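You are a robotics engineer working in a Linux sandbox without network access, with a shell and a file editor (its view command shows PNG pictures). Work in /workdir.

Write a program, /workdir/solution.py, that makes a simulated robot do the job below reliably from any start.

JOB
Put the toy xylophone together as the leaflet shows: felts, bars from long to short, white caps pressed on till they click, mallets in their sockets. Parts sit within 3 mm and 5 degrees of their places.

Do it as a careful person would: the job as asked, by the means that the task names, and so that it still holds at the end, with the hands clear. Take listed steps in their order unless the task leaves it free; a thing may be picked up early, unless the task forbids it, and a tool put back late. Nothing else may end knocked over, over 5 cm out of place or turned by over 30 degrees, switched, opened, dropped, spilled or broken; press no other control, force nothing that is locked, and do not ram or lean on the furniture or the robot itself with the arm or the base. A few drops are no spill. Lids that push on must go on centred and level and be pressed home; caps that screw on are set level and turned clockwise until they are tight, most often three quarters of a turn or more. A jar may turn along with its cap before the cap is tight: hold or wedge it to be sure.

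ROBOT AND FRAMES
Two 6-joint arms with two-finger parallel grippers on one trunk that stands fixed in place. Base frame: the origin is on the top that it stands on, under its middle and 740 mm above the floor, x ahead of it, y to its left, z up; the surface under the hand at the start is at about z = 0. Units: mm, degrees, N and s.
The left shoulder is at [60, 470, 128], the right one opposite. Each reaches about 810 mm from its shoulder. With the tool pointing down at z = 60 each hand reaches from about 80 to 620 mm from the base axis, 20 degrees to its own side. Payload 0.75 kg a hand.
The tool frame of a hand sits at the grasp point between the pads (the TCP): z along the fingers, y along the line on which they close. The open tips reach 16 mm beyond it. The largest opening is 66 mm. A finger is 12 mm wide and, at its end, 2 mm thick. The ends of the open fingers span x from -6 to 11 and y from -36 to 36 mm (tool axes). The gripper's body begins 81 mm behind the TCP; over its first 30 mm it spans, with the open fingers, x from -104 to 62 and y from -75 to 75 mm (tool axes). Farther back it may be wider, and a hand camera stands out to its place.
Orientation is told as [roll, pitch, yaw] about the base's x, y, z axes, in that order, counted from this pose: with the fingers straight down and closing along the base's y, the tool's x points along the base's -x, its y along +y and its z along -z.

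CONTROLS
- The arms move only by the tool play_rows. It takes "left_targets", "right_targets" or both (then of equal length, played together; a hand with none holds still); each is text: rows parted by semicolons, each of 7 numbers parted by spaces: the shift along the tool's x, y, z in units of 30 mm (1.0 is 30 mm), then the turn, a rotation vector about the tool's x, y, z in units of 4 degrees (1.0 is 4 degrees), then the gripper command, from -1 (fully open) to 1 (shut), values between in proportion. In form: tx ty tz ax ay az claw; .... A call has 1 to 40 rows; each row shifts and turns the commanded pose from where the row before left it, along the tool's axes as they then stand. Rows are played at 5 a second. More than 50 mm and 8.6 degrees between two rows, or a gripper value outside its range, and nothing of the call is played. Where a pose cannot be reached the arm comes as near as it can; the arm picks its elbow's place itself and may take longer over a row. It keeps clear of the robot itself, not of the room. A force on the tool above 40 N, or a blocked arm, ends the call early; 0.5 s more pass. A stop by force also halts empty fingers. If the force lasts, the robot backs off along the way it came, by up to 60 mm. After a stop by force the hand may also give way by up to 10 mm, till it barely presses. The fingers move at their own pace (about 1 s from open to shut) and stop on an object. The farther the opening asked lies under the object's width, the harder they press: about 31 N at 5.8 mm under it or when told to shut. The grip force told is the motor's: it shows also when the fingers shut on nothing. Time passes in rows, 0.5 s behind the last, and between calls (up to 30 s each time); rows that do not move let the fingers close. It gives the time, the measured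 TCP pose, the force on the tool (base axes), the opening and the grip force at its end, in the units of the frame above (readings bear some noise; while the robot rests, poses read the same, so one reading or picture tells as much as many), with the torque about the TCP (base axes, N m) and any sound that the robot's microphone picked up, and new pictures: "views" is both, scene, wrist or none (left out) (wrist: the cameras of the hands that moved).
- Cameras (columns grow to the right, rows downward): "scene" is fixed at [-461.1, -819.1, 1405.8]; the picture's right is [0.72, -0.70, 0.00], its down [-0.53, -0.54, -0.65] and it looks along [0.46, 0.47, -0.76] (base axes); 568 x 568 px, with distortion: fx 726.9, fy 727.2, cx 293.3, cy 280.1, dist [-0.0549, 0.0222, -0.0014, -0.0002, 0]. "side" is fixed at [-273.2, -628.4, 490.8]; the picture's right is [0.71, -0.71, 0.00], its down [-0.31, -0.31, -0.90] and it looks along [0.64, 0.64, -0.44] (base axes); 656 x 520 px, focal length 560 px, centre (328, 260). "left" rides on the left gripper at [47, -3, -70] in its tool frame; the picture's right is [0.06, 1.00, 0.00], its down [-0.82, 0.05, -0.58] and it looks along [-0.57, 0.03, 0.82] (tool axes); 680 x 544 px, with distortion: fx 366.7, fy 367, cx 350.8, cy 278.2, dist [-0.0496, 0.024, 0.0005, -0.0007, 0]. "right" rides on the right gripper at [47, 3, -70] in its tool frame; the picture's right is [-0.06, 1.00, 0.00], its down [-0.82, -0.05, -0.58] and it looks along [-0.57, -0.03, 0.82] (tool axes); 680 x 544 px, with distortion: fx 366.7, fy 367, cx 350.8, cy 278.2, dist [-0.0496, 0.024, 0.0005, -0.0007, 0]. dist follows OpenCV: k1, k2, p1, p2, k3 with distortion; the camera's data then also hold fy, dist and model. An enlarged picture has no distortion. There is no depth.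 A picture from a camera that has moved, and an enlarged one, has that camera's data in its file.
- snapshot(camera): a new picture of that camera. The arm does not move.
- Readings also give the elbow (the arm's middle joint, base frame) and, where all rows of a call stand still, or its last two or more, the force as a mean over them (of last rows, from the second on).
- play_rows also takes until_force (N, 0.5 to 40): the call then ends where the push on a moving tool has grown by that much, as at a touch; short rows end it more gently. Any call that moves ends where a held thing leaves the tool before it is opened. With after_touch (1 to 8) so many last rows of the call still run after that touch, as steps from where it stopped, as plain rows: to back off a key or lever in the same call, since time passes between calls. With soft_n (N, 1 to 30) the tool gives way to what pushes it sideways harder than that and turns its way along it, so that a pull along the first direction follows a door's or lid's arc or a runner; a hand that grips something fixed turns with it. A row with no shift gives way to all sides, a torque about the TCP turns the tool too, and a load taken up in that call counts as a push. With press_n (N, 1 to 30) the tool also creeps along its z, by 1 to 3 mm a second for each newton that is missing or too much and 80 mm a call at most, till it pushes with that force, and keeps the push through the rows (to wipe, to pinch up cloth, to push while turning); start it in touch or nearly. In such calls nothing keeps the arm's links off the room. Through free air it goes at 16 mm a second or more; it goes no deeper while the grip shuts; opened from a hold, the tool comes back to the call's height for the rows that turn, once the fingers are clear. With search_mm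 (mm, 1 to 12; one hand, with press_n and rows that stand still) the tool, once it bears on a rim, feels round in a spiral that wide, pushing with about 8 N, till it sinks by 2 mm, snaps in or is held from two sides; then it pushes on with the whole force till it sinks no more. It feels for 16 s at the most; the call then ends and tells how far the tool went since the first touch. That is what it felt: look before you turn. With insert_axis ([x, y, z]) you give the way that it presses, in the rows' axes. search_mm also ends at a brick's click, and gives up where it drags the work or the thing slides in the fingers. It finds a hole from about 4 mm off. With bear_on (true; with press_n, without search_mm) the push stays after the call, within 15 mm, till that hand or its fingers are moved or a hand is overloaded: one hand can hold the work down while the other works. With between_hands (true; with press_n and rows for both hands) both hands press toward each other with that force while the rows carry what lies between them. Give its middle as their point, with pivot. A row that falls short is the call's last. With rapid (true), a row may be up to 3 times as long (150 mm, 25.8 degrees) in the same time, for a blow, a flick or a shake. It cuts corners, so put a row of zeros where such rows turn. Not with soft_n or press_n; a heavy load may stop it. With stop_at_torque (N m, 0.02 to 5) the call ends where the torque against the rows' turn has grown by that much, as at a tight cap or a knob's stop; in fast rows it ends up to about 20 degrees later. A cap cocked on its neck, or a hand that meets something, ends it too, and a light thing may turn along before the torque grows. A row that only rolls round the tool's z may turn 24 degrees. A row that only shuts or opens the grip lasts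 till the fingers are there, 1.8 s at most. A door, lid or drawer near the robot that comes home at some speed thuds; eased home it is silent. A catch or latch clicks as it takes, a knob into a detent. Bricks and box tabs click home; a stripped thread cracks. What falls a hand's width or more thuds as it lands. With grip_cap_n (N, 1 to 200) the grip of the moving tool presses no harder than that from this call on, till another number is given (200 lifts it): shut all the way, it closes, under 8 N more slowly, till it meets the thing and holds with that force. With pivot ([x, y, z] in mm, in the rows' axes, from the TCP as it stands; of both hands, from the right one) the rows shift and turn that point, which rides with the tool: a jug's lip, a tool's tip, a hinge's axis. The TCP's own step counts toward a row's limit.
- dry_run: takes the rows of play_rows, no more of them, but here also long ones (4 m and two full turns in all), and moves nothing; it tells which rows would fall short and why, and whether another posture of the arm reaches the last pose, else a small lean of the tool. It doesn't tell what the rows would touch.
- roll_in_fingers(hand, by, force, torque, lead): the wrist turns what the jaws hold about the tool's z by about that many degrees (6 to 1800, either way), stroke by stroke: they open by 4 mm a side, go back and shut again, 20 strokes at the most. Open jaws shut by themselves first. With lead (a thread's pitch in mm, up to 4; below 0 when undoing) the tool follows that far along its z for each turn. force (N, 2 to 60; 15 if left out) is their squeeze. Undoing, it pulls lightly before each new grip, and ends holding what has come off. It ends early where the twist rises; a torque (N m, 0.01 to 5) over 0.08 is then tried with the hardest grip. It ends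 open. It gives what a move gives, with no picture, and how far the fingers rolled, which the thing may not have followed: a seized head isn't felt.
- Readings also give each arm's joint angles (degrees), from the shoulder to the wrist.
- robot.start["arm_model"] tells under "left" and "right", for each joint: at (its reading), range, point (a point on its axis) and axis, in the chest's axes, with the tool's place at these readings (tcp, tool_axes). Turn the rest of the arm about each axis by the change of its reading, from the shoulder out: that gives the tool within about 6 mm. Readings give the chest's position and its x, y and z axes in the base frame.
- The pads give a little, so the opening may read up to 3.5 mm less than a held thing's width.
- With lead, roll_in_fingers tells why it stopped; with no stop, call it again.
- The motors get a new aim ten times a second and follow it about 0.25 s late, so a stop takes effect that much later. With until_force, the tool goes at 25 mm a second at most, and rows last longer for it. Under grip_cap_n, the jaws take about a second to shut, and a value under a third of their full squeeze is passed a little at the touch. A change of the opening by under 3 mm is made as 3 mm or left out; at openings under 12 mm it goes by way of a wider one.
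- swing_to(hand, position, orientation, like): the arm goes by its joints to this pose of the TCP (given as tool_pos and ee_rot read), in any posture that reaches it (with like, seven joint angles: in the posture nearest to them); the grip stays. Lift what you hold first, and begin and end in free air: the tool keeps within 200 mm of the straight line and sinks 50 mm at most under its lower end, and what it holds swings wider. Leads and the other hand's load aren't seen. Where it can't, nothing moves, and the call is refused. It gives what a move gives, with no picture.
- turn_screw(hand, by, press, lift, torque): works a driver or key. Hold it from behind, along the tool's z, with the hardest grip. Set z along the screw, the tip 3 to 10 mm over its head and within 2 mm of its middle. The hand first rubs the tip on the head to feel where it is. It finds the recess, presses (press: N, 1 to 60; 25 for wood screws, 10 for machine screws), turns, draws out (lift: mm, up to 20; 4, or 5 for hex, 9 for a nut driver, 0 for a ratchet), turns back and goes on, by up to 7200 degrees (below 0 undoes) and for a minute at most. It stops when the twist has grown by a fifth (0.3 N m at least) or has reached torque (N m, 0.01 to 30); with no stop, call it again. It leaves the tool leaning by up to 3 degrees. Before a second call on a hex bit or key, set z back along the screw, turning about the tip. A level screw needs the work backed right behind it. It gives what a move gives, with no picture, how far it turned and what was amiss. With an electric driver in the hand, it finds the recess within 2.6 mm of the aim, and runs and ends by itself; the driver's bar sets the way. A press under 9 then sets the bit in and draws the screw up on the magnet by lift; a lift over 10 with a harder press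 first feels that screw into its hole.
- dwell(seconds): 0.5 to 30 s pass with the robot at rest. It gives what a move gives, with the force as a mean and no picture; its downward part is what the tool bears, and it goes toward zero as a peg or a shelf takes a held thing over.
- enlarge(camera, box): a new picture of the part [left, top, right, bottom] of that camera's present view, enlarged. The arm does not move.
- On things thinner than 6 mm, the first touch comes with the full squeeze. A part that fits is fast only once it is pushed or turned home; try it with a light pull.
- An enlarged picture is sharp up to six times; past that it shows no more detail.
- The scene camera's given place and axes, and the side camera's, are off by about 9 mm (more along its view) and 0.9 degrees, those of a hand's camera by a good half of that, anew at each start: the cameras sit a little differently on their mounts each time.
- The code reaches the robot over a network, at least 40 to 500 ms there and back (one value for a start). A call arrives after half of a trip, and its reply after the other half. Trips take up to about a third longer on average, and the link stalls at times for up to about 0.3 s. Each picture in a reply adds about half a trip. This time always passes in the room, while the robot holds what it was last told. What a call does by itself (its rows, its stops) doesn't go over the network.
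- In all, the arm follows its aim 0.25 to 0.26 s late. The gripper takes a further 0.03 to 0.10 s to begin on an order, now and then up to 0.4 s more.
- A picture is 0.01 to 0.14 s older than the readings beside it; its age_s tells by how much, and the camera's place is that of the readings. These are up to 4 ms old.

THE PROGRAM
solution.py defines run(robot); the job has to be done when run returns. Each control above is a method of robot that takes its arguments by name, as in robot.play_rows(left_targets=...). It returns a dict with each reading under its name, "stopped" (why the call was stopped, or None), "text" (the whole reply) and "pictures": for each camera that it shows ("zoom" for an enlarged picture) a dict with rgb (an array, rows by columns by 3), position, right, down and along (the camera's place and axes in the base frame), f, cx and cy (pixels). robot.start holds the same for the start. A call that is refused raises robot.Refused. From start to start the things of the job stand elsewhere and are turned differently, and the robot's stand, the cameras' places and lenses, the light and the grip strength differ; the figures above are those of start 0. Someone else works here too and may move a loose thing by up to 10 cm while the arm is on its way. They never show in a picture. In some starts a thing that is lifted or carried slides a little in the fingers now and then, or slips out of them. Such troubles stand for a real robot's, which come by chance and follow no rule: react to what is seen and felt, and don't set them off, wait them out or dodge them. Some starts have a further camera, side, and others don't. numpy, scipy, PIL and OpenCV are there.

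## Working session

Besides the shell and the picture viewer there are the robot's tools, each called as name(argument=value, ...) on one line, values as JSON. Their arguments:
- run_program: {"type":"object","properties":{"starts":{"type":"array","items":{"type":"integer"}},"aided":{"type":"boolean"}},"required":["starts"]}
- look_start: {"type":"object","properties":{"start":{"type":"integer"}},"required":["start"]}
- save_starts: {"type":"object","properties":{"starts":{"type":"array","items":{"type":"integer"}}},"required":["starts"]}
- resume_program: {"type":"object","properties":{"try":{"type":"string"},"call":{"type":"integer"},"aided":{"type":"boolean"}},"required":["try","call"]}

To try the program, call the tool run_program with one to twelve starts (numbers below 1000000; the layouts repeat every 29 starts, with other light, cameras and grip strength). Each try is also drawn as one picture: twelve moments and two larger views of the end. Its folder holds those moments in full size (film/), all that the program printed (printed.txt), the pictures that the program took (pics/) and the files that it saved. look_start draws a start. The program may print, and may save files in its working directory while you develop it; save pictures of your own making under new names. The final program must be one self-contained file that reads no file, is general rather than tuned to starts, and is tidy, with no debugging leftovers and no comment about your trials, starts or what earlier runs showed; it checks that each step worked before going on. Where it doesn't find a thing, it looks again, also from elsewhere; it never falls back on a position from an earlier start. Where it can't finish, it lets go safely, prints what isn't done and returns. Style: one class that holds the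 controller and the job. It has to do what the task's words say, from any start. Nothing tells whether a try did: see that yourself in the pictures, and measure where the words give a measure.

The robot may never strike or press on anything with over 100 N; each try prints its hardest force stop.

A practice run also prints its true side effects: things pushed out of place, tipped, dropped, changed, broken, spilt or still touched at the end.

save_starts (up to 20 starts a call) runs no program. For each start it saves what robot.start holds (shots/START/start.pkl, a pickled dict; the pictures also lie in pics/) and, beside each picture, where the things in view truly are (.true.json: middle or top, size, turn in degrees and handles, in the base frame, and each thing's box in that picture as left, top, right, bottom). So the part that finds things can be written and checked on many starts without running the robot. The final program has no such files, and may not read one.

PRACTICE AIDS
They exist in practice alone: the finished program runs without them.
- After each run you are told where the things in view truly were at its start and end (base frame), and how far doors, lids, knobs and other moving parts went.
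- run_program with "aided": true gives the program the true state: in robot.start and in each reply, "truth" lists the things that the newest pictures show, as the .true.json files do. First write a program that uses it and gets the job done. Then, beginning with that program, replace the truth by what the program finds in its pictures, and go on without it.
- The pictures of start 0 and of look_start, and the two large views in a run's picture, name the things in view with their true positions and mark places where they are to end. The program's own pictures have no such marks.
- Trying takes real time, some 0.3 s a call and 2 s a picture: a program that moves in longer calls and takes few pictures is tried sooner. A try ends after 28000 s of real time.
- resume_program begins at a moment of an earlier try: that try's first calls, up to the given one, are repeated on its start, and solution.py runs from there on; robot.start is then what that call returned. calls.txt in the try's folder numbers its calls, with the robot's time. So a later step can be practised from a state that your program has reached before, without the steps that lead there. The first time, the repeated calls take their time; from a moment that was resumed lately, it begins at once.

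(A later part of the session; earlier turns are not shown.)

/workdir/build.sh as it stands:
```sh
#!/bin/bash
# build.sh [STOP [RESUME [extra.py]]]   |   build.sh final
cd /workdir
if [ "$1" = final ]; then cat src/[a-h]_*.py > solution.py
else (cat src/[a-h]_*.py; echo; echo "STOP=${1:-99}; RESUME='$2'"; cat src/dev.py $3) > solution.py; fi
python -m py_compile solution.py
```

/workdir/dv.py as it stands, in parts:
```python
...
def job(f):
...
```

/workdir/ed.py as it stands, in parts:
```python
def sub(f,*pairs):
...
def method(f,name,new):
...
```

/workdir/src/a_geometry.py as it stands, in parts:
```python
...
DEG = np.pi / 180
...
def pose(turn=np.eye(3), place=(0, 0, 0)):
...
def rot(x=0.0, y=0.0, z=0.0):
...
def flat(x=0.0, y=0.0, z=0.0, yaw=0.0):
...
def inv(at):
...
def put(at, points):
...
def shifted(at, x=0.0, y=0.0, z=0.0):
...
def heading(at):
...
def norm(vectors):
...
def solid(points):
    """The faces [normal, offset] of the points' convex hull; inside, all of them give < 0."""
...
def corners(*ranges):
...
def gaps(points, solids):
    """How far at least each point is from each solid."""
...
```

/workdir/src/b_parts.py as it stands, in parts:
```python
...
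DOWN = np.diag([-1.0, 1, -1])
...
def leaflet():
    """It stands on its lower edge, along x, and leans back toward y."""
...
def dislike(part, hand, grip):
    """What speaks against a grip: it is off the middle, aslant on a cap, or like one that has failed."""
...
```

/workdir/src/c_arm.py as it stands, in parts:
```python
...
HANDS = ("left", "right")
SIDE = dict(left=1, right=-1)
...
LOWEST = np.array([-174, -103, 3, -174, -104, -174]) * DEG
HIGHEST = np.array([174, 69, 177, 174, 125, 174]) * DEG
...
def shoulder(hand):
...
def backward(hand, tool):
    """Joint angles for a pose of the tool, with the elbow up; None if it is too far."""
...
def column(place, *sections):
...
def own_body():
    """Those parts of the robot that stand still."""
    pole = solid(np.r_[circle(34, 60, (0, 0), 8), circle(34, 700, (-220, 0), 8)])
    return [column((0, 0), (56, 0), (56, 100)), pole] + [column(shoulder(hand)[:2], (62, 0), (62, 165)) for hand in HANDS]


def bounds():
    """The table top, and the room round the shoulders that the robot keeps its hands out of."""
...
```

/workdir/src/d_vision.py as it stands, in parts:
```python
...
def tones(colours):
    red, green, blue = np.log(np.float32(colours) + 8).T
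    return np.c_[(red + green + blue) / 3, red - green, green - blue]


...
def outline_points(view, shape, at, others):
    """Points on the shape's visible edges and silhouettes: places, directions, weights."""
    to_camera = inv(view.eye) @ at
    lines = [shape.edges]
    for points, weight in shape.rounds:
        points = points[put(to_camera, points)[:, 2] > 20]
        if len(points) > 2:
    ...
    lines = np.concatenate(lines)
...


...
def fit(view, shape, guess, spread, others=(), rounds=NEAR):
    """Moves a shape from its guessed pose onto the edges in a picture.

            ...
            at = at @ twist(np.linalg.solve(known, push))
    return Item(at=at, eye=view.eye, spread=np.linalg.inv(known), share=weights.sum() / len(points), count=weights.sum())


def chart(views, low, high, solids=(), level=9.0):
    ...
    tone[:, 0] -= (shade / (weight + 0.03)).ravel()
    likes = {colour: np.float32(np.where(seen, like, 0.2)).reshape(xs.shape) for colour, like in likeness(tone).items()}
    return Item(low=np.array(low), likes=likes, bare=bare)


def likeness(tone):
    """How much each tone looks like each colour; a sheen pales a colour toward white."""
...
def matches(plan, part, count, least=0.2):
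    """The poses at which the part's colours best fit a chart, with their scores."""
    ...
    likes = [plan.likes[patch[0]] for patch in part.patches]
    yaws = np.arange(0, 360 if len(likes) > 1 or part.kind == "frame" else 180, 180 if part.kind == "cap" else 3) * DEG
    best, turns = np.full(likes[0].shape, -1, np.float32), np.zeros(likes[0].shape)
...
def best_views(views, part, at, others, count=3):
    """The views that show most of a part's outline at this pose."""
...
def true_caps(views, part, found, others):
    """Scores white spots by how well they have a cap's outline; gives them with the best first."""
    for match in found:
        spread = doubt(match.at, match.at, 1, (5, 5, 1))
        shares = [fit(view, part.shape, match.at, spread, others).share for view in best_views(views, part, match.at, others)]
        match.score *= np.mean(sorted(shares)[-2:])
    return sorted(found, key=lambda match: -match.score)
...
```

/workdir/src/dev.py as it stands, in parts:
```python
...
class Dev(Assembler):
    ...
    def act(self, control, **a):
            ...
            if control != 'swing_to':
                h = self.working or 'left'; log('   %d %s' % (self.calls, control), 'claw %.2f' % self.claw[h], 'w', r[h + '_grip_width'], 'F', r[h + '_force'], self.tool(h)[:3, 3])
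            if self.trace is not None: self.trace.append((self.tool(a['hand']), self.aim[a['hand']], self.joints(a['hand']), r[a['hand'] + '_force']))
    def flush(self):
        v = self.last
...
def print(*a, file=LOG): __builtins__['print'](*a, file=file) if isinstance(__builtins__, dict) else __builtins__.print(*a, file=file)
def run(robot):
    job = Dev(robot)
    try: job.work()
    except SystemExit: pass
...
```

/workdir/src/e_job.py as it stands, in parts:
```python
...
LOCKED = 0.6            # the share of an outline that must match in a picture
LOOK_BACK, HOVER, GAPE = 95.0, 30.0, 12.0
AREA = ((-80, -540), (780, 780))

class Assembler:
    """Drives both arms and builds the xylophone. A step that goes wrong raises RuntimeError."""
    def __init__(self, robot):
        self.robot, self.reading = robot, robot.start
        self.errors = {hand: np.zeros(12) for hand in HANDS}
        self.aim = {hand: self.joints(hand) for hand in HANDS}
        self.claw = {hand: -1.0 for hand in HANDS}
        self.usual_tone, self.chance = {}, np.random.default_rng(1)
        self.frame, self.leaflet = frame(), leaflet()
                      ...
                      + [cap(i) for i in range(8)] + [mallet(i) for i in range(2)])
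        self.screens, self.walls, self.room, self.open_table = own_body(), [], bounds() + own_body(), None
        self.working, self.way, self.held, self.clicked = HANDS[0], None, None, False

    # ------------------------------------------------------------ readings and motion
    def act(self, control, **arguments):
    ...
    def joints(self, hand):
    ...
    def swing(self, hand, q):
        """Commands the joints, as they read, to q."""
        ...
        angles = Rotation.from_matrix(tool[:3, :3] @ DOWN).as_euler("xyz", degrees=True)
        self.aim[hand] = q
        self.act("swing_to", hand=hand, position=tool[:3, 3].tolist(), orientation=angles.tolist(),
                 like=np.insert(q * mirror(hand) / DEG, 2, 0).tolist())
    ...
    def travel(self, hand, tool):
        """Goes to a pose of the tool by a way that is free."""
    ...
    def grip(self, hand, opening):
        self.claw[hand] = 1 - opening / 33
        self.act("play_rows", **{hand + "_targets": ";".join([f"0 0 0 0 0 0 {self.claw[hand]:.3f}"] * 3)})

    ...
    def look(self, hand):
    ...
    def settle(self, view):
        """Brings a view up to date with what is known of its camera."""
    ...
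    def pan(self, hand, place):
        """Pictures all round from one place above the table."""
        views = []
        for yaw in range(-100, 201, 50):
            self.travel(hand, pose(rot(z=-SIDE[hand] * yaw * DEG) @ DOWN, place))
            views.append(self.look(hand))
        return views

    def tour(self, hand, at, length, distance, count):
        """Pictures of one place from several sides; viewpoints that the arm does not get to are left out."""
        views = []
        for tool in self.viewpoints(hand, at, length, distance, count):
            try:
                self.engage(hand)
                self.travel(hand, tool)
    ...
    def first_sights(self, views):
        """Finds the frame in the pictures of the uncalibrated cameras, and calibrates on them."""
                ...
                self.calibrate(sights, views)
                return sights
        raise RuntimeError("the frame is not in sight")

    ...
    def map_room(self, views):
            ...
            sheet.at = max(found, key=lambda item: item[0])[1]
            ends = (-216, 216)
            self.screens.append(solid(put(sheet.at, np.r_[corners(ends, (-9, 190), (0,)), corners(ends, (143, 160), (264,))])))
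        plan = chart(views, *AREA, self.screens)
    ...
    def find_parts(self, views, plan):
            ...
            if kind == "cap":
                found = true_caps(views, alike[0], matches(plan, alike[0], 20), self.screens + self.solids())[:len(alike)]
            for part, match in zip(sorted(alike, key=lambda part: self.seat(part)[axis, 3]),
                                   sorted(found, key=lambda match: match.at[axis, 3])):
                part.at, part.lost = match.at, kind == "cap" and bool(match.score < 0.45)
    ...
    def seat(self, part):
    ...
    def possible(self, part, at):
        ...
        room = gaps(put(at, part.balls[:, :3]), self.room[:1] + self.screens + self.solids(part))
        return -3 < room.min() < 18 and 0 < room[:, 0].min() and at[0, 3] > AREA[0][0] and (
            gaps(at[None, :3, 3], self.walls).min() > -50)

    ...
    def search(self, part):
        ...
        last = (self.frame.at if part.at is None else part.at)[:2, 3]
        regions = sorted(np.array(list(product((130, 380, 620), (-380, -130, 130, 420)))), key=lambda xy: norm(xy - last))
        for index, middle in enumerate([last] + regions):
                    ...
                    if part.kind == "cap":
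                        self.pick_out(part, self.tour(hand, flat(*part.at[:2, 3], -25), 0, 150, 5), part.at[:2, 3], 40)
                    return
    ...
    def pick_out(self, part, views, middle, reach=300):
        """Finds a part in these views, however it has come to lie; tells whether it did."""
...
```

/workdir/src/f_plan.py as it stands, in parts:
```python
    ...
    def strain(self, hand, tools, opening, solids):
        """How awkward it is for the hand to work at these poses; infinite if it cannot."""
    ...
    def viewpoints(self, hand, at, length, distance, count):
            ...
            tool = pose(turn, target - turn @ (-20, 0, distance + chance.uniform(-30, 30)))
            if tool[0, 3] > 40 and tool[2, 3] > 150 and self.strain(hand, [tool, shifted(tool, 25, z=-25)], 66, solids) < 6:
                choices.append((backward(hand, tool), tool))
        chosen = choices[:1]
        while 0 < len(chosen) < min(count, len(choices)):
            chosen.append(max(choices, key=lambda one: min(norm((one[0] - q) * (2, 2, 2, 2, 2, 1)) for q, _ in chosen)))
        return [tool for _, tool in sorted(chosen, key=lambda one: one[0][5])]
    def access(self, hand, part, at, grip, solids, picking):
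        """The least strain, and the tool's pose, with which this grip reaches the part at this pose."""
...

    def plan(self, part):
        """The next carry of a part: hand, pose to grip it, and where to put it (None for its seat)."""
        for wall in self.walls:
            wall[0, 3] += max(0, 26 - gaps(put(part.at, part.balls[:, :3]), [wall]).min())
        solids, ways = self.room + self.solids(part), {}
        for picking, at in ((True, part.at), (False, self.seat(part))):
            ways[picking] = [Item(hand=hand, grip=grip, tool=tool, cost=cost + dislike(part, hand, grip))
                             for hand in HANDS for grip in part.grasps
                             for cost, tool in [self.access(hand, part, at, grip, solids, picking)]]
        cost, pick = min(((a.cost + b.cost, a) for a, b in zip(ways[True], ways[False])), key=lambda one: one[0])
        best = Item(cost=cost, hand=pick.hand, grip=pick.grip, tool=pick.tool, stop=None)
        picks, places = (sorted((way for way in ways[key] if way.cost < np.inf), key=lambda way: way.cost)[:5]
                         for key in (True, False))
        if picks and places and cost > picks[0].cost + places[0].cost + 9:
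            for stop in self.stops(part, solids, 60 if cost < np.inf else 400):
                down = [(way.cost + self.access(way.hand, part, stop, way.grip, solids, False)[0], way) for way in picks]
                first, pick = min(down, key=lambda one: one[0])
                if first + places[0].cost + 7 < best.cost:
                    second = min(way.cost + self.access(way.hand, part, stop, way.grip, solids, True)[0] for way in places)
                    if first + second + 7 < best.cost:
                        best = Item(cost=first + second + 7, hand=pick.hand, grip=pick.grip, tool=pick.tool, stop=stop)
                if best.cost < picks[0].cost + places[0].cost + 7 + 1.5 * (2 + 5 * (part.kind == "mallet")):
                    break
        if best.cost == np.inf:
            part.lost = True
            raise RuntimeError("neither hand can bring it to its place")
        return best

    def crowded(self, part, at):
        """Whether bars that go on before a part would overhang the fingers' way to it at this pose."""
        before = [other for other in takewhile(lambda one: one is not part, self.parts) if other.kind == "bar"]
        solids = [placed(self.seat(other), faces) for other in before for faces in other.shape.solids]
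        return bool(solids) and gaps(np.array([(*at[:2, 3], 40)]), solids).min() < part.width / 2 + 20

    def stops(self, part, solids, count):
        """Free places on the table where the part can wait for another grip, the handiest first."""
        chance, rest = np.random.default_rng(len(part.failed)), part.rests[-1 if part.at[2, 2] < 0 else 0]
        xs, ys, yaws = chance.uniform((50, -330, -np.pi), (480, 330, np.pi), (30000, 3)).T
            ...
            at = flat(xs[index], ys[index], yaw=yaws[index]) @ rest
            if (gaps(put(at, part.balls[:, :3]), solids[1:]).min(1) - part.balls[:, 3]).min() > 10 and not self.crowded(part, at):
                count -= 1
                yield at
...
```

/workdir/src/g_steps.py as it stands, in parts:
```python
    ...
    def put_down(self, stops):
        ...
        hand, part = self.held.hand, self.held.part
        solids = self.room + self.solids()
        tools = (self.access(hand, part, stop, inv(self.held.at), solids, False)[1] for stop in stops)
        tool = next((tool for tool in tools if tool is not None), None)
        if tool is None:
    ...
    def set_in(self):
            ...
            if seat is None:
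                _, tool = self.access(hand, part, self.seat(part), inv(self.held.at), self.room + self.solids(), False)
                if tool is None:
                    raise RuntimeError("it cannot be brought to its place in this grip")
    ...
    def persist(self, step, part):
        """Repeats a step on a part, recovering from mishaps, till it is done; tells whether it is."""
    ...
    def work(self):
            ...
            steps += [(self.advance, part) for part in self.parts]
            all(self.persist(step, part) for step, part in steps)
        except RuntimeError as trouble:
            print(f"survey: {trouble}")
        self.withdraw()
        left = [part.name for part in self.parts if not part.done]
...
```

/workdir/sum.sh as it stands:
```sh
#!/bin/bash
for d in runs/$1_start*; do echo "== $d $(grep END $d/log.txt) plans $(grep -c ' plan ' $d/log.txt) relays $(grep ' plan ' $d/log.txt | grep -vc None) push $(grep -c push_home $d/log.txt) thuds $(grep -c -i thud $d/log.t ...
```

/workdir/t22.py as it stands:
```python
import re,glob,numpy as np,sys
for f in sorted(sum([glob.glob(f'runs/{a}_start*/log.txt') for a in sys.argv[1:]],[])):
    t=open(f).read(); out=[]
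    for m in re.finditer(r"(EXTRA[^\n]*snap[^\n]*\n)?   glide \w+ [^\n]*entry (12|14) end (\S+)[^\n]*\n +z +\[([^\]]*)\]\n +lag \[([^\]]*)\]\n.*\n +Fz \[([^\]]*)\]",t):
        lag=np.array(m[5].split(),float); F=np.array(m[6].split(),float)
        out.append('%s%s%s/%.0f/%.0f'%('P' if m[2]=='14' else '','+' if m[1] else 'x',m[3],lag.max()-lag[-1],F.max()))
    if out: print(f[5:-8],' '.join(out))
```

```bash
cd /workdir && python - <<'E'
from ed import *
sub('c_arm','''    return [column((0, 0), (56, 0), (56, 100)), pole] + [column(shoulder(hand)[:2], (62, 0), (62, 165)) for hand in HANDS]''',
'''    feet = [column(shoulder(hand)[:2], (62, 0), (62, 165)) for hand in HANDS]
    return [column((0, 0), (56, 0), (56, 100)), pole] + feet''')
sub('d_vision','''    return Item(at=at, eye=view.eye, spread=np.linalg.inv(known), share=weights.sum() / len(points), count=weights.sum())''',
'''    matched = weights.sum()
    return Item(at=at, eye=view.eye, spread=np.linalg.inv(known), share=matched / len(points), count=matched)''',
'''    likes = {colour: np.float32(np.where(seen, like, 0.2)).reshape(xs.shape) for colour, like in likeness(tone).items()}''',
'''    likes = {colour: np.float32(np.where(seen, like, 0.2)).reshape(xs.shape)
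             for colour, like in likeness(tone).items()}''',
'''    yaws = np.arange(0, 360 if len(likes) > 1 or part.kind == "frame" else 180, 180 if part.kind == "cap" else 3) * DEG''',
'''    yaws = [0] if part.kind == "cap" else np.arange(0, 360 if part.kind in ("mallet", "frame") else 180, 3) * DEG''',
'''        shares = [fit(view, part.shape, match.at, spread, others).share for view in best_views(views, part, match.at, others)]''',
'''        shares = [fit(view, part.shape, match.at, spread, others).share
                  for view in best_views(views, part, match.at, others)]''',
'"""Points on the shape\'s visible edges and silhouettes: places, directions, weights."""','"""Points on the shape\'s visible edges and silhouettes, and the edges\' directions there."""',
'''"""Scores white spots by how well they have a cap's outline; gives them with the best first."""''','''"""Scores white spots by how well they show a cap's outline; gives them with the best first."""''')
sub('e_job','''            ends = (-216, 216)
            self.screens.append(solid(put(sheet.at, np.r_[corners(ends, (-9, 190), (0,)), corners(ends, (143, 160), (264,))])))''',
'''            stand = np.r_[corners((-216, 216), (-9, 190), (0,)), corners((-216, 216), (143, 160), (264,))]
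            self.screens.append(solid(put(sheet.at, stand)))''',
'''                found = true_caps(views, alike[0], matches(plan, alike[0], 20), self.screens + self.solids())[:len(alike)]
''','''                found = true_caps(views, alike[0], matches(plan, alike[0], 20), self.screens + self.solids())
''','sorted(found, key=lambda match: match.at[axis, 3])','sorted(found[:len(alike)], key=lambda match: match.at[axis, 3])',
'''        regions = sorted(np.array(list(product((130, 380, 620), (-380, -130, 130, 420)))), key=lambda xy: norm(xy - last))''',
'''        regions = sorted(corners((130, 380, 620), (-380, -130, 130, 420)), key=lambda xy: norm(xy - last))''',
'''                        self.pick_out(part, self.tour(hand, flat(*part.at[:2, 3], -25), 0, 150, 5), part.at[:2, 3], 40)''',
'''                        closer = self.tour(hand, flat(*part.at[:2, 3], -25), 0, 150, 5)
                        self.pick_out(part, closer or views, part.at[:2, 3], 40)''',
'''        views = []
        for hand in HANDS:
            self.travel(hand, pose(DOWN, (290, 300 * SIDE[hand], 330)))
        for hand in HANDS:
            own = self.pan(hand, (290, 300 * SIDE[hand], 330))
            self.usual_tone[hand] = np.median([tones(view.soft[:150:3, ::3].reshape(-1, 3)) for view in own], (0, 1))
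            views += [self.settle(view) for view in own]
        sights = self.first_sights(views)
''','''        views = []
        for x, y, z in ((290, 300, 330), (360, 250, 300)):
            for hand in HANDS:
                self.travel(hand, pose(DOWN, (x, y * SIDE[hand], z)))
            for hand in HANDS:
                views += self.pan(hand, (x, y * SIDE[hand], z))
            sights = self.first_sights(views)
            if sights:
                break
        else:
            raise RuntimeError("the frame is not in sight")
''',
'''                return sights
        raise RuntimeError("the frame is not in sight")''','''                return sights
        return []''',
'''        """Pictures all round from one place above the table."""''','''        """Pictures all round from one place above the table; they also tell the table's tone."""''',
'''            self.travel(hand, pose(rot(z=-SIDE[hand] * yaw * DEG) @ DOWN, place))
            views.append(self.look(hand))
        return views''','''            self.travel(hand, pose(rot(z=-SIDE[hand] * yaw * DEG) @ DOWN, place))
            views.append(self.look(hand))
        self.usual_tone[hand] = np.median([tones(view.soft[:150:3, ::3].reshape(-1, 3)) for view in views], (0, 1))
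        return [self.settle(view) for view in views]''',
'''        self.screens, self.walls, self.room, self.open_table = own_body(), [], bounds() + own_body(), None
        self.working, self.way, self.held, self.clicked = HANDS[0], None, None, False
''','''        self.screens = own_body()               # solids that hide parts of the table
        self.walls = []
        self.room = bounds() + own_body()       # all solids that stand still
        self.open_table = None                  # for each cell of the chart, the free room around it
        self.working, self.way, self.held, self.clicked = HANDS[0], None, None, False
''',
'''        self.errors = {hand: np.zeros(12) for hand in HANDS}
        self.aim = {hand: self.joints(hand) for hand in HANDS}
        self.claw = {hand: -1.0 for hand in HANDS}
''','''        self.errors = {hand: np.zeros(12) for hand in HANDS}    # offsets of the joints, then of the camera
''',
'''            self.aim = {hand: self.joints(hand) for hand in HANDS}
            raise''','''            raise''',
'''        self.aim[hand] = q
''','',
'''        self.claw[hand] = 1 - opening / 33
        self.act("play_rows", **{hand + "_targets": ";".join([f"0 0 0 0 0 0 {self.claw[hand]:.3f}"] * 3)})''',
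'''        self.act("play_rows", **{hand + "_targets": ";".join([f"0 0 0 0 0 0 {1 - opening / 33:.3f}"] * 3)})''',
'''        return -3 < room.min() < 18 and 0 < room[:, 0].min() and at[0, 3] > AREA[0][0] and (
            gaps(at[None, :3, 3], self.walls).min() > -50)''','''        within = at[0, 3] > AREA[0][0] and gaps(at[None, :3, 3], self.walls).min() > -50
        return within and room[:, 0].min() > 0 and -3 < room.min() < 18''',
'''LOOK_BACK, HOVER, GAPE = 95.0, 30.0, 12.0
AREA = ((-80, -540), (780, 780))''','''LOOK_BACK = 95.0        # how far before a grip the hand first looks at a part
HOVER = 30.0            # how far above a grip or the pins it takes its last look
GAPE = 12.0             # how much wider than a part the fingers open
AREA = ((-80, -540), (780, 780))        # the corners of what is charted''')
sub('f_plan','''            if tool[0, 3] > 40 and tool[2, 3] > 150 and self.strain(hand, [tool, shifted(tool, 25, z=-25)], 66, solids) < 6:
                choices.append((backward(hand, tool), tool))
''','''            if tool[0, 3] > 40 and tool[2, 3] > 150:
                if self.strain(hand, [tool, shifted(tool, 25, z=-25)], 66, solids) < 6:
                    choices.append((backward(hand, tool) * (2, 2, 2, 2, 2, 1), tool))
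''','min(norm((one[0] - q) * (2, 2, 2, 2, 2, 1)) for q, _ in chosen)','min(norm(one[0] - q) for q, _ in chosen)',
'''            if (gaps(put(at, part.balls[:, :3]), solids[1:]).min(1) - part.balls[:, 3]).min() > 10 and not self.crowded(part, at):
''','''            spare = gaps(put(at, part.balls[:, :3]), solids[1:]).min(1) - part.balls[:, 3]
            if spare.min() > 10 and not self.crowded(part, at):
''')
method('f_plan','plan','''
    def plan(self, part):
        """The next carry of a part: hand, pose to grip it, and where to put it (None for its seat)."""
        for wall in self.walls:     # a wall stands some way behind whatever lies on the table
            wall[0, 3] += max(0, 26 - gaps(put(part.at, part.balls[:, :3]), [wall]).min())
        solids = self.room + self.solids(part)
        picks, places = ([Item(hand=hand, grip=grip, tool=tool, cost=cost + dislike(part, hand, grip))
                          for hand, grip in product(HANDS, part.grasps)
                          for cost, tool in [self.access(hand, part, at, grip, solids, picking)]]
                         for picking, at in ((True, part.at), (False, self.seat(part))))
        cost, pick = min(((a.cost + b.cost, a) for a, b in zip(picks, places)), key=lambda one: one[0])
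        best = Item(cost=cost, hand=pick.hand, grip=pick.grip, tool=pick.tool, stop=None)
        picks, places = (sorted((way for way in ways if way.cost < np.inf), key=lambda way: way.cost)[:5]
                         for ways in (picks, places))
        if picks and places and cost > picks[0].cost + places[0].cost + 9:
            best = self.relay(part, picks, places, solids, best)
        if best.cost == np.inf:
            part.lost = True
            raise RuntimeError("neither hand can bring it to its place")
        return best

    def relay(self, part, picks, places, solids, best):
        """Looks for a stop at which a change of grip or hand is easier than the best plan so far."""
        def cost_at(stop, way, picking):
            return way.cost + self.access(way.hand, part, stop, way.grip, solids, picking)[0]

        enough = picks[0].cost + places[0].cost + (17.5 if part.kind == "mallet" else 10)
        for stop in self.stops(part, solids, 60 if best.cost < np.inf else 400):
            first, pick = min(((cost_at(stop, way, False) + 7, way) for way in picks), key=lambda one: one[0])
            if first + places[0].cost < best.cost:
                cost = first + min(cost_at(stop, way, True) for way in places)
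                if cost < best.cost:
                    best = Item(cost=cost, hand=pick.hand, grip=pick.grip, tool=pick.tool, stop=stop)
            if best.cost < enough:
                break
        return best
''')
sub('g_steps','''                _, tool = self.access(hand, part, self.seat(part), inv(self.held.at), self.room + self.solids(), False)
''','''                solids = self.room + self.solids()
                _, tool = self.access(hand, part, self.seat(part), inv(self.held.at), solids, False)
''','''            all(self.persist(step, part) for step, part in steps)
        except RuntimeError as trouble:
            print(f"survey: {trouble}")
''','''            for step, part in steps:
                if not self.persist(step, part) and step == self.advance:
                    break
        except (RuntimeError, ValueError) as trouble:
            print(f"Cannot go on: {trouble}")
''')
sub('dev',"'claw %.2f' % self.claw[h], ","","self.aim[a['hand']]","self.aim",
"    def flush(self):","    aim = None\n    def swing(self, hand, q): self.aim = np.clip(q, LOWEST, HIGHEST); Assembler.swing(self, hand, q)\n    def flush(self):",
"    try: job.work()","    try: job.work()")
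E
sed -i 's/TROUBLE|pick_out|Error|on withdrawing|^survey:/TROUBLE|pick_out|Error|on withdrawing|^Cannot|viewpoint|topple/' sum.sh
awk 'length>118{print FILENAME":"FNR}' src/[a-h]_*.py; ./build.sh && python t29.py 2>&1 | sed 's/array//g; s/np.float32//g' | grep plan
```

```text
   plan left 19.7 [ 0.5  -0.02 -0.87] False 3.3
   plan left 19.0 [ 0.71 -0.01 -0.7 ] False 3.2
   plan left 14.8 [ 0.01  0.71 -0.7 ] False 3.2
   plan left 14.7 [ 0.01  0.71 -0.71] False 3.0
   plan left 17.3 [ 0.71 -0.   -0.7 ] False 3.3
   plan left 3.6 [-0.01  0.01 -1.  ] False 2.8
   plan right 27.4 [ 0.18  0.11 -0.98] True 3.6
```

run_program(starts=[75,76,77,80,81,83])

```text
start 75: the program ran to its end; ended at 1429 s after 1186 calls; force stops 0; side effects: none; picture: runs/034_start75/film.png
truly, at the start (base frame, mm): xylophone frame middle [330.0, 38.0, 28.0], turned -90.0 degrees; felt strip middle [455.0, 19.0, 13.0], turned -91.0 degrees; felt strip middle [503.0, 19.0, 13.0], turned -91.0 degrees; red xylophone bar middle [163.0, -256.0, 5.0], turned 169.0 degrees; orange xylophone bar middle [351.0, 259.0, 5.0], turned 7.0 degrees; yellow xylophone bar middle [425.0, -282.0, 5.0], turned -70.0 degrees; green xylophone bar middle [278.0, 464.0, 5.0], turned -122.0 degrees; teal xylophone bar middle [27.0, 152.0, 5.0], turned -47.0 degrees; blue xylophone bar middle [179.0, -23.0, 5.0], turned -9.0 degrees; purple xylophone bar middle [170.0, 270.0, 5.0], turned -82.0 degrees; pink xylophone bar middle [306.0, -239.0, 5.0], turned -118.0 degrees; wooden mallet middle [511.0, -270.0, 15.0], turned -168.0 degrees; wooden mallet middle [555.0, -260.0, 15.0], turned 12.0 degrees; pin cap middle [440.0, 202.0, 7.0], turned 83.0 degrees; pin cap middle [416.0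, 455.0, 7.0], turned -88.0 degrees; pin cap middle [416.0, 352.0, 7.0], turned -132.0 degrees
truly, at the end (base frame, mm): xylophone frame middle [330.0, 38.0, 28.0], turned -90.0 degrees; felt strip middle [289.0, 52.0, 33.0], turned -87.0 degrees; felt strip middle [371.0, 51.0, 33.0], turned -93.0 degrees; red xylophone bar middle [330.0, 185.0, 40.0], turned 0.0 degrees; orange xylophone bar middle [329.0, 148.0, 40.0], turned 0.0 degrees; yellow xylophone bar middle [330.0, 109.0, 40.0], turned 180.0 degrees; green xylophone bar middle [329.0, 72.0, 40.0], turned -180.0 degrees; teal xylophone bar middle [330.0, 34.0, 40.0], turned -1.0 degrees; blue xylophone bar middle [330.0, -4.0, 40.0], turned -180.0 degrees; purple xylophone bar middle [330.0, -43.0, 40.0], turned -180.0 degrees; pink xylophone bar middle [330.0, -81.0, 40.0], turned -180.0 degrees; wooden mallet middle [306.0, -120.0, 89.0], turned 81.0 degrees; wooden mallet middle [354.0, -120.0, 89.0], turned 113.0 degrees; pin cap middle [295.0, -43.0, 53.0], turned 102.0 degrees; pin cap middle [282.0, 185.0, 53.0], turned -94.0 degrees; pin cap middle [288.0, 71.0, 53.0], turned -166.0 degrees
done 20

start 76: the program ran to its end; ended at 700 s after 636 calls; force stops 0; side effects: none; picture: runs/034_start76/film.png
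truly, at the start (base frame, mm): xylophone frame middle [355.0, 61.0, 28.0], turned -91.0 degrees; felt strip middle [463.0, 36.0, 13.0], turned -90.0 degrees; felt strip middle [511.0, 36.0, 13.0], turned -90.0 degrees; red xylophone bar middle [285.0, -285.0, 5.0], turned -99.0 degrees; orange xylophone bar middle [99.0, 117.0, 5.0], turned 119.0 degrees; yellow xylophone bar middle [178.0, -85.0, 5.0], turned 89.0 degrees; green xylophone bar middle [218.0, 349.0, 5.0], turned -52.0 degrees; teal xylophone bar middle [417.0, 350.0, 5.0], turned -177.0 degrees; blue xylophone bar middle [93.0, -242.0, 5.0], turned 70.0 degrees; purple xylophone bar middle [636.0, 333.0, 5.0], turned 71.0 degrees; pink xylophone bar middle [353.0, -212.0, 5.0], turned -80.0 degrees; wooden mallet middle [430.0, -281.0, 15.0], turned 165.0 degrees; wooden mallet middle [473.0, -292.0, 15.0], turned -15.0 degrees; pin cap middle [396.0, 400.0, 7.0], turned 106.0 degrees; pin cap middle [357.0, 283.0, 7.0], turned -106.0 degrees; pin cap middle [300.0, 312.0, 7.0], turned 87.0 degrees
truly, at the end (base frame, mm): xylophone frame middle [355.0, 61.0, 28.0], turned -91.0 degrees; felt strip middle [316.0, 75.0, 33.0], turned -87.0 degrees; felt strip middle [397.0, 75.0, 33.0], turned -94.0 degrees; red xylophone bar middle [358.0, 207.0, 40.0], turned 179.0 degrees; orange xylophone bar middle [358.0, 169.0, 40.0], turned 179.0 degrees; yellow xylophone bar middle [357.0, 131.0, 40.0], turned 0.0 degrees; green xylophone bar middle [356.0, 94.0, 40.0], turned 179.0 degrees; teal xylophone bar middle [356.0, 56.0, 40.0], turned -1.0 degrees; blue xylophone bar middle [355.0, 18.0, 40.0], turned 179.0 degrees; purple xylophone bar middle [636.0, 333.0, 5.0], turned 71.0 degrees; pink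 xylophone bar middle [353.0, -212.0, 5.0], turned -80.0 degrees; wooden mallet middle [430.0, -281.0, 15.0], turned 165.0 degrees; wooden mallet middle [473.0, -292.0, 15.0], turned -15.0 degrees; pin cap middle [396.0, 400.0, 7.0], turned 106.0 degrees; pin cap middle [357.0, 283.0, 7.0], turned -106.0 degrees; pin cap middle [300.0, 312.0, 7.0], turned 87.0 degrees
done 8

start 77: the program ran to its end; ended at 1101 s after 1123 calls; force stops 0; side effects: none; picture: runs/034_start77/film.png
truly, at the start (base frame, mm): xylophone frame middle [263.0, 36.0, 28.0], turned -87.0 degrees; felt strip middle [375.0, 49.0, 13.0], turned -93.0 degrees; felt strip middle [423.0, 46.0, 13.0], turned -93.0 degrees; red xylophone bar middle [244.0, -293.0, 5.0], turned -96.0 degrees; orange xylophone bar middle [78.0, 225.0, 5.0], turned -101.0 degrees; yellow xylophone bar middle [361.0, -269.0, 5.0], turned -83.0 degrees; green xylophone bar middle [543.0, 301.0, 5.0], turned -92.0 degrees; teal xylophone bar middle [373.0, 307.0, 5.0], turned -65.0 degrees; blue xylophone bar middle [80.0, -115.0, 5.0], turned 82.0 degrees; purple xylophone bar middle [285.0, 512.0, 5.0], turned 17.0 degrees; pink xylophone bar middle [303.0, -241.0, 5.0], turned -97.0 degrees; wooden mallet middle [418.0, -241.0, 15.0], turned 180.0 degrees; wooden mallet middle [462.0, -241.0, 15.0], turned 0.0 degrees; pin cap middle [195.0, 362.0, 7.0], turned 160.0 degrees; pin cap middle [439.0, 273.0, 7.0], turned 157.0 degrees; pin cap middle [231.0, 266.0, 7.0], turned -173.0 degrees
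truly, at the end (base frame, mm): xylophone frame middle [263.0, 36.0, 28.0], turned -87.0 degrees; felt strip middle [222.0, 48.0, 33.0], turned 96.0 degrees; felt strip middle [303.0, 51.0, 33.0], turned -90.0 degrees; red xylophone bar middle [256.0, 183.0, 40.0], turned 3.0 degrees; orange xylophone bar middle [257.0, 145.0, 40.0], turned -178.0 degrees; yellow xylophone bar middle [260.0, 107.0, 40.0], turned -178.0 degrees; green xylophone bar middle [262.0, 69.0, 40.0], turned -177.0 degrees; teal xylophone bar middle [263.0, 31.0, 40.0], turned -178.0 degrees; blue xylophone bar middle [265.0, -6.0, 40.0], turned 3.0 degrees; purple xylophone bar middle [266.0, -45.0, 40.0], turned 3.0 degrees; pink xylophone bar middle [268.0, -82.0, 40.0], turned -178.0 degrees; wooden mallet middle [246.0, -124.0, 89.0], turned 86.0 degrees; wooden mallet middle [294.0, -121.0, 89.0], turned 117.0 degrees; pin cap middle [220.0, 67.0, 53.0], turned -16.0 degrees; pin cap middle [231.0, -46.0, 53.0], turned 137.0 degrees; pin cap middle [235.0, -84.0, 53.0], turned -124.0 degrees
done 20

start 80: the program ran to its end; ended at 1447 s after 1080 calls; force stops 0; side effects: none; picture: runs/034_start80/film.png
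truly, at the start (base frame, mm): xylophone frame middle [355.0, 47.0, 28.0], turned -89.0 degrees; felt strip middle [459.0, 29.0, 13.0], turned -91.0 degrees; felt strip middle [507.0, 29.0, 13.0], turned -91.0 degrees; red xylophone bar middle [178.0, -198.0, 5.0], turned 77.0 degrees; orange xylophone bar middle [272.0, 453.0, 5.0], turned 105.0 degrees; yellow xylophone bar middle [163.0, -355.0, 5.0], turned 175.0 degrees; green xylophone bar middle [172.0, 46.0, 5.0], turned -51.0 degrees; teal xylophone bar middle [119.0, 213.0, 5.0], turned -68.0 degrees; blue xylophone bar middle [191.0, -68.0, 5.0], turned -6.0 degrees; purple xylophone bar middle [476.0, 507.0, 5.0], turned 16.0 degrees; pink xylophone bar middle [276.0, -224.0, 5.0], turned -61.0 degrees; wooden mallet middle [441.0, -290.0, 15.0], turned -176.0 degrees; wooden mallet middle [485.0, -287.0, 15.0], turned 4.0 degrees; pin cap middle [442.0, 303.0, 7.0], turned 152.0 degrees; pin cap middle [236.0, 206.0, 7.0], turned 101.0 degrees; pin cap middle [245.0, 239.0, 7.0], turned -11.0 degrees
truly, at the end (base frame, mm): xylophone frame middle [355.0, 47.0, 28.0], turned -89.0 degrees; felt strip middle [314.0, 59.0, 33.0], turned -87.0 degrees; felt strip middle [395.0, 61.0, 33.0], turned -93.0 degrees; red xylophone bar middle [354.0, 194.0, 40.0], turned -180.0 degrees; orange xylophone bar middle [354.0, 156.0, 40.0], turned 1.0 degrees; yellow xylophone bar middle [354.0, 117.0, 40.0], turned 1.0 degrees; green xylophone bar middle [355.0, 80.0, 40.0], turned -179.0 degrees; teal xylophone bar middle [354.0, 41.0, 40.0], turned -180.0 degrees; blue xylophone bar middle [356.0, 3.0, 40.0], turned 1.0 degrees; purple xylophone bar middle [354.0, -35.0, 40.0], turned 1.0 degrees; pink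 xylophone bar middle [356.0, -72.0, 40.0], turned 0.0 degrees; wooden mallet middle [333.0, -112.0, 89.0], turned 81.0 degrees; wooden mallet middle [381.0, -111.0, 89.0], turned 113.0 degrees; pin cap middle [313.0, 79.0, 53.0], turned -16.0 degrees; pin cap middle [323.0, -72.0, 53.0], turned 58.0 degrees; pin cap middle [320.0, -34.0, 53.0], turned 35.0 degrees
solution.py:1601: RuntimeWarning: invalid value encountered in arccos
  w = Assembler.plan(self, part); log('  plan', part.name, w.hand, 'cost %.1f lean %.0f' % (w.cost, np.arccos(-w.tool[2, 2]) / DEG), 'at', part.at[:3, 3], 'stop', None if w.stop is None else w.stop[:3, 3]); return w
done 20

start 81: the program ran to its end; ended at 1152 s after 1101 calls; force stops 0; side effects: none; picture: runs/034_start81/film.png
truly, at the start (base frame, mm): xylophone frame middle [321.0, 26.0, 28.0], turned -93.0 degrees; felt strip middle [437.0, 23.0, 13.0], turned -90.0 degrees; felt strip middle [485.0, 23.0, 13.0], turned -90.0 degrees; red xylophone bar middle [306.0, -303.0, 5.0], turned -82.0 degrees; orange xylophone bar middle [147.0, 12.0, 5.0], turned -167.0 degrees; yellow xylophone bar middle [168.0, -294.0, 5.0], turned -172.0 degrees; green xylophone bar middle [246.0, 352.0, 5.0], turned -87.0 degrees; teal xylophone bar middle [450.0, 371.0, 5.0], turned 141.0 degrees; blue xylophone bar middle [150.0, -122.0, 5.0], turned 95.0 degrees; purple xylophone bar middle [323.0, 531.0, 5.0], turned -178.0 degrees; pink xylophone bar middle [610.0, -276.0, 5.0], turned -105.0 degrees; wooden mallet middle [372.0, -295.0, 15.0], turned -175.0 degrees; wooden mallet middle [417.0, -291.0, 15.0], turned 5.0 degrees; pin cap middle [495.0, 231.0, 7.0], turned 22.0 degrees; pin cap middle [204.0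, 144.0, 7.0], turned 72.0 degrees; pin cap middle [639.0, 360.0, 7.0], turned 8.0 degrees
truly, at the end (base frame, mm): xylophone frame middle [321.0, 26.0, 28.0], turned -93.0 degrees; felt strip middle [281.0, 42.0, 33.0], turned -90.0 degrees; felt strip middle [363.0, 36.0, 33.0], turned -96.0 degrees; red xylophone bar middle [328.0, 173.0, 40.0], turned 177.0 degrees; orange xylophone bar middle [327.0, 134.0, 40.0], turned -3.0 degrees; yellow xylophone bar middle [325.0, 97.0, 40.0], turned -3.0 degrees; green xylophone bar middle [322.0, 59.0, 40.0], turned 177.0 degrees; teal xylophone bar middle [321.0, 20.0, 40.0], turned 177.0 degrees; blue xylophone bar middle [318.0, -18.0, 40.0], turned -3.0 degrees; purple xylophone bar middle [318.0, -56.0, 40.0], turned -3.0 degrees; pink xylophone bar middle [315.0, -93.0, 40.0], turned 177.0 degrees; wooden mallet middle [288.0, -135.0, 89.0], turned 78.0 degrees; wooden mallet middle [339.0, -136.0, 89.0], turned 113.0 degrees; pin cap middle [282.0, -53.0, 53.0], turned 19.0 degrees; pin cap middle [282.0, -92.0, 53.0], turned 22.0 degrees; pin cap middle [281.0, 99.0, 53.0], turned -69.0 degrees
done 20

start 83: the program ran to its end; ended at 1397 s after 1106 calls; force stops 0; side effects: none; picture: runs/034_start83/film.png
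truly, at the start (base frame, mm): xylophone frame middle [273.0, 41.0, 28.0], turned -88.0 degrees; felt strip middle [394.0, 21.0, 13.0], turned -93.0 degrees; felt strip middle [442.0, 19.0, 13.0], turned -93.0 degrees; red xylophone bar middle [252.0, -245.0, 5.0], turned -92.0 degrees; orange xylophone bar middle [261.0, 311.0, 5.0], turned -49.0 degrees; yellow xylophone bar middle [364.0, -249.0, 5.0], turned -93.0 degrees; green xylophone bar middle [476.0, 498.0, 5.0], turned 151.0 degrees; teal xylophone bar middle [38.0, 182.0, 5.0], turned -67.0 degrees; blue xylophone bar middle [138.0, -129.0, 5.0], turned -66.0 degrees; purple xylophone bar middle [122.0, 43.0, 5.0], turned 83.0 degrees; pink xylophone bar middle [308.0, -310.0, 5.0], turned 90.0 degrees; wooden mallet middle [430.0, -291.0, 15.0], turned -162.0 degrees; wooden mallet middle [472.0, -277.0, 15.0], turned 18.0 degrees; pin cap middle [457.0, 314.0, 7.0], turned 90.0 degrees; pin cap middle [393.0, 288.0, 7.0], turned -77.0 degrees; pin cap middle [149.0, 181.0, 7.0], turned -172.0 degrees
truly, at the end (base frame, mm): xylophone frame middle [273.0, 41.0, 28.0], turned -88.0 degrees; felt strip middle [231.0, 52.0, 33.0], turned -84.0 degrees; felt strip middle [312.0, 56.0, 33.0], turned -91.0 degrees; red xylophone bar middle [267.0, 187.0, 40.0], turned -177.0 degrees; orange xylophone bar middle [269.0, 150.0, 40.0], turned -177.0 degrees; yellow xylophone bar middle [271.0, 111.0, 40.0], turned -178.0 degrees; green xylophone bar middle [272.0, 74.0, 40.0], turned 2.0 degrees; teal xylophone bar middle [273.0, 35.0, 40.0], turned -178.0 degrees; blue xylophone bar middle [275.0, -3.0, 40.0], turned -178.0 degrees; purple xylophone bar middle [277.0, -41.0, 40.0], turned -178.0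 degrees; pink xylophone bar middle [278.0, -78.0, 40.0], turned 2.0 degrees; wooden mallet middle [256.0, -119.0, 89.0], turned 83.0 degrees; wooden mallet middle [304.0, -120.0, 89.0], turned 115.0 degrees; pin cap middle [227.0, 110.0, 53.0], turned 166.0 degrees; pin cap middle [234.0, 34.0, 53.0], turned 16.0 degrees; pin cap middle [245.0, -80.0, 53.0], turned 103.0 degrees
done 20
```

```bash
cd /workdir && ./sum.sh 034; python t22.py 034 | grep x
```

```text
== runs/034_start75 END call 1186 done 20 plans 23 relays 2 push 2 thuds 0
  pick_out felt 2 [42, 43, 44, 45] True (([508.5,  24.6,  12.8]), ([ 0., -0.,  1.]))
== runs/034_start76 END call 636 done 8 plans 9 relays 1 push 0 thuds 0
  pick_out felt 2 [39, 40, 41, 42] True (([510.1,  36.7,  12.8]), ([-0., -0.,  1.]))
TROUBLE purple bar call 505 pic 73 neither hand can bring it to its place
  pick_out purple bar [74, 75, 76, 77] True (([634. , 334.8,   1. ]), ([ 0., -0.,  1.]))
TROUBLE purple bar call 524 pic 77 neither hand can bring it to its place
  pick_out purple bar [78, 79, 80, 81] True (([635.7, 334.6,   2.7]), ([ 0., -0.,  1.]))
TROUBLE purple bar call 542 pic 81 neither hand can bring it to its place
  pick_out purple bar [82, 83, 84, 85] True (([634. , 335.6,   2.2]), ([ 0., -0.,  1.]))
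TROUBLE purple bar call 559 pic 85 neither hand can bring it to its place
== runs/034_start77 END call 1123 done 20 plans 24 relays 2 push 1 thuds 0
== runs/034_start80 END call 1080 done 20 plans 24 relays 2 push 0 thuds 0
  pick_out felt 2 [39, 40, 41, 42] True (([509.3,  26.1,  12.3]), ([ 0., -0.,  1.]))
TROUBLE yellow bar call 298 pic 55 it is not where it was
  pick_out yellow bar [56, 57, 58, 59] True (([ 161.6, -358.2,    0.9]), ([0., 0., 1.]))
== runs/034_start81 END call 1101 done 20 plans 23 relays 2 push 0 thuds 0
== runs/034_start83 END call 1106 done 20 plans 23 relays 2 push 0 thuds 0
TROUBLE orange bar call 287 pic 51 it is not where it was
  pick_out orange bar [52, 53, 54, 55] True (([202.4, 319.8,   5.9]), ([-0., -0.,  1.]))
034_start75 +1.2/7/20 +-0.9/9/24 +3.1/4/16 x0.0/0/21 P+3.2/12/24 +2.4/9/20 +3.0/9/17 +0.8/10/19 x1.8/23/19 P+2.5/11/21
034_start77 +2.2/8/23 +3.4/4/19 +4.4/9/18 +3.7/8/19 +3.2/10/20 +3.0/16/20 x1.7/22/22 P+2.8/11/24
```

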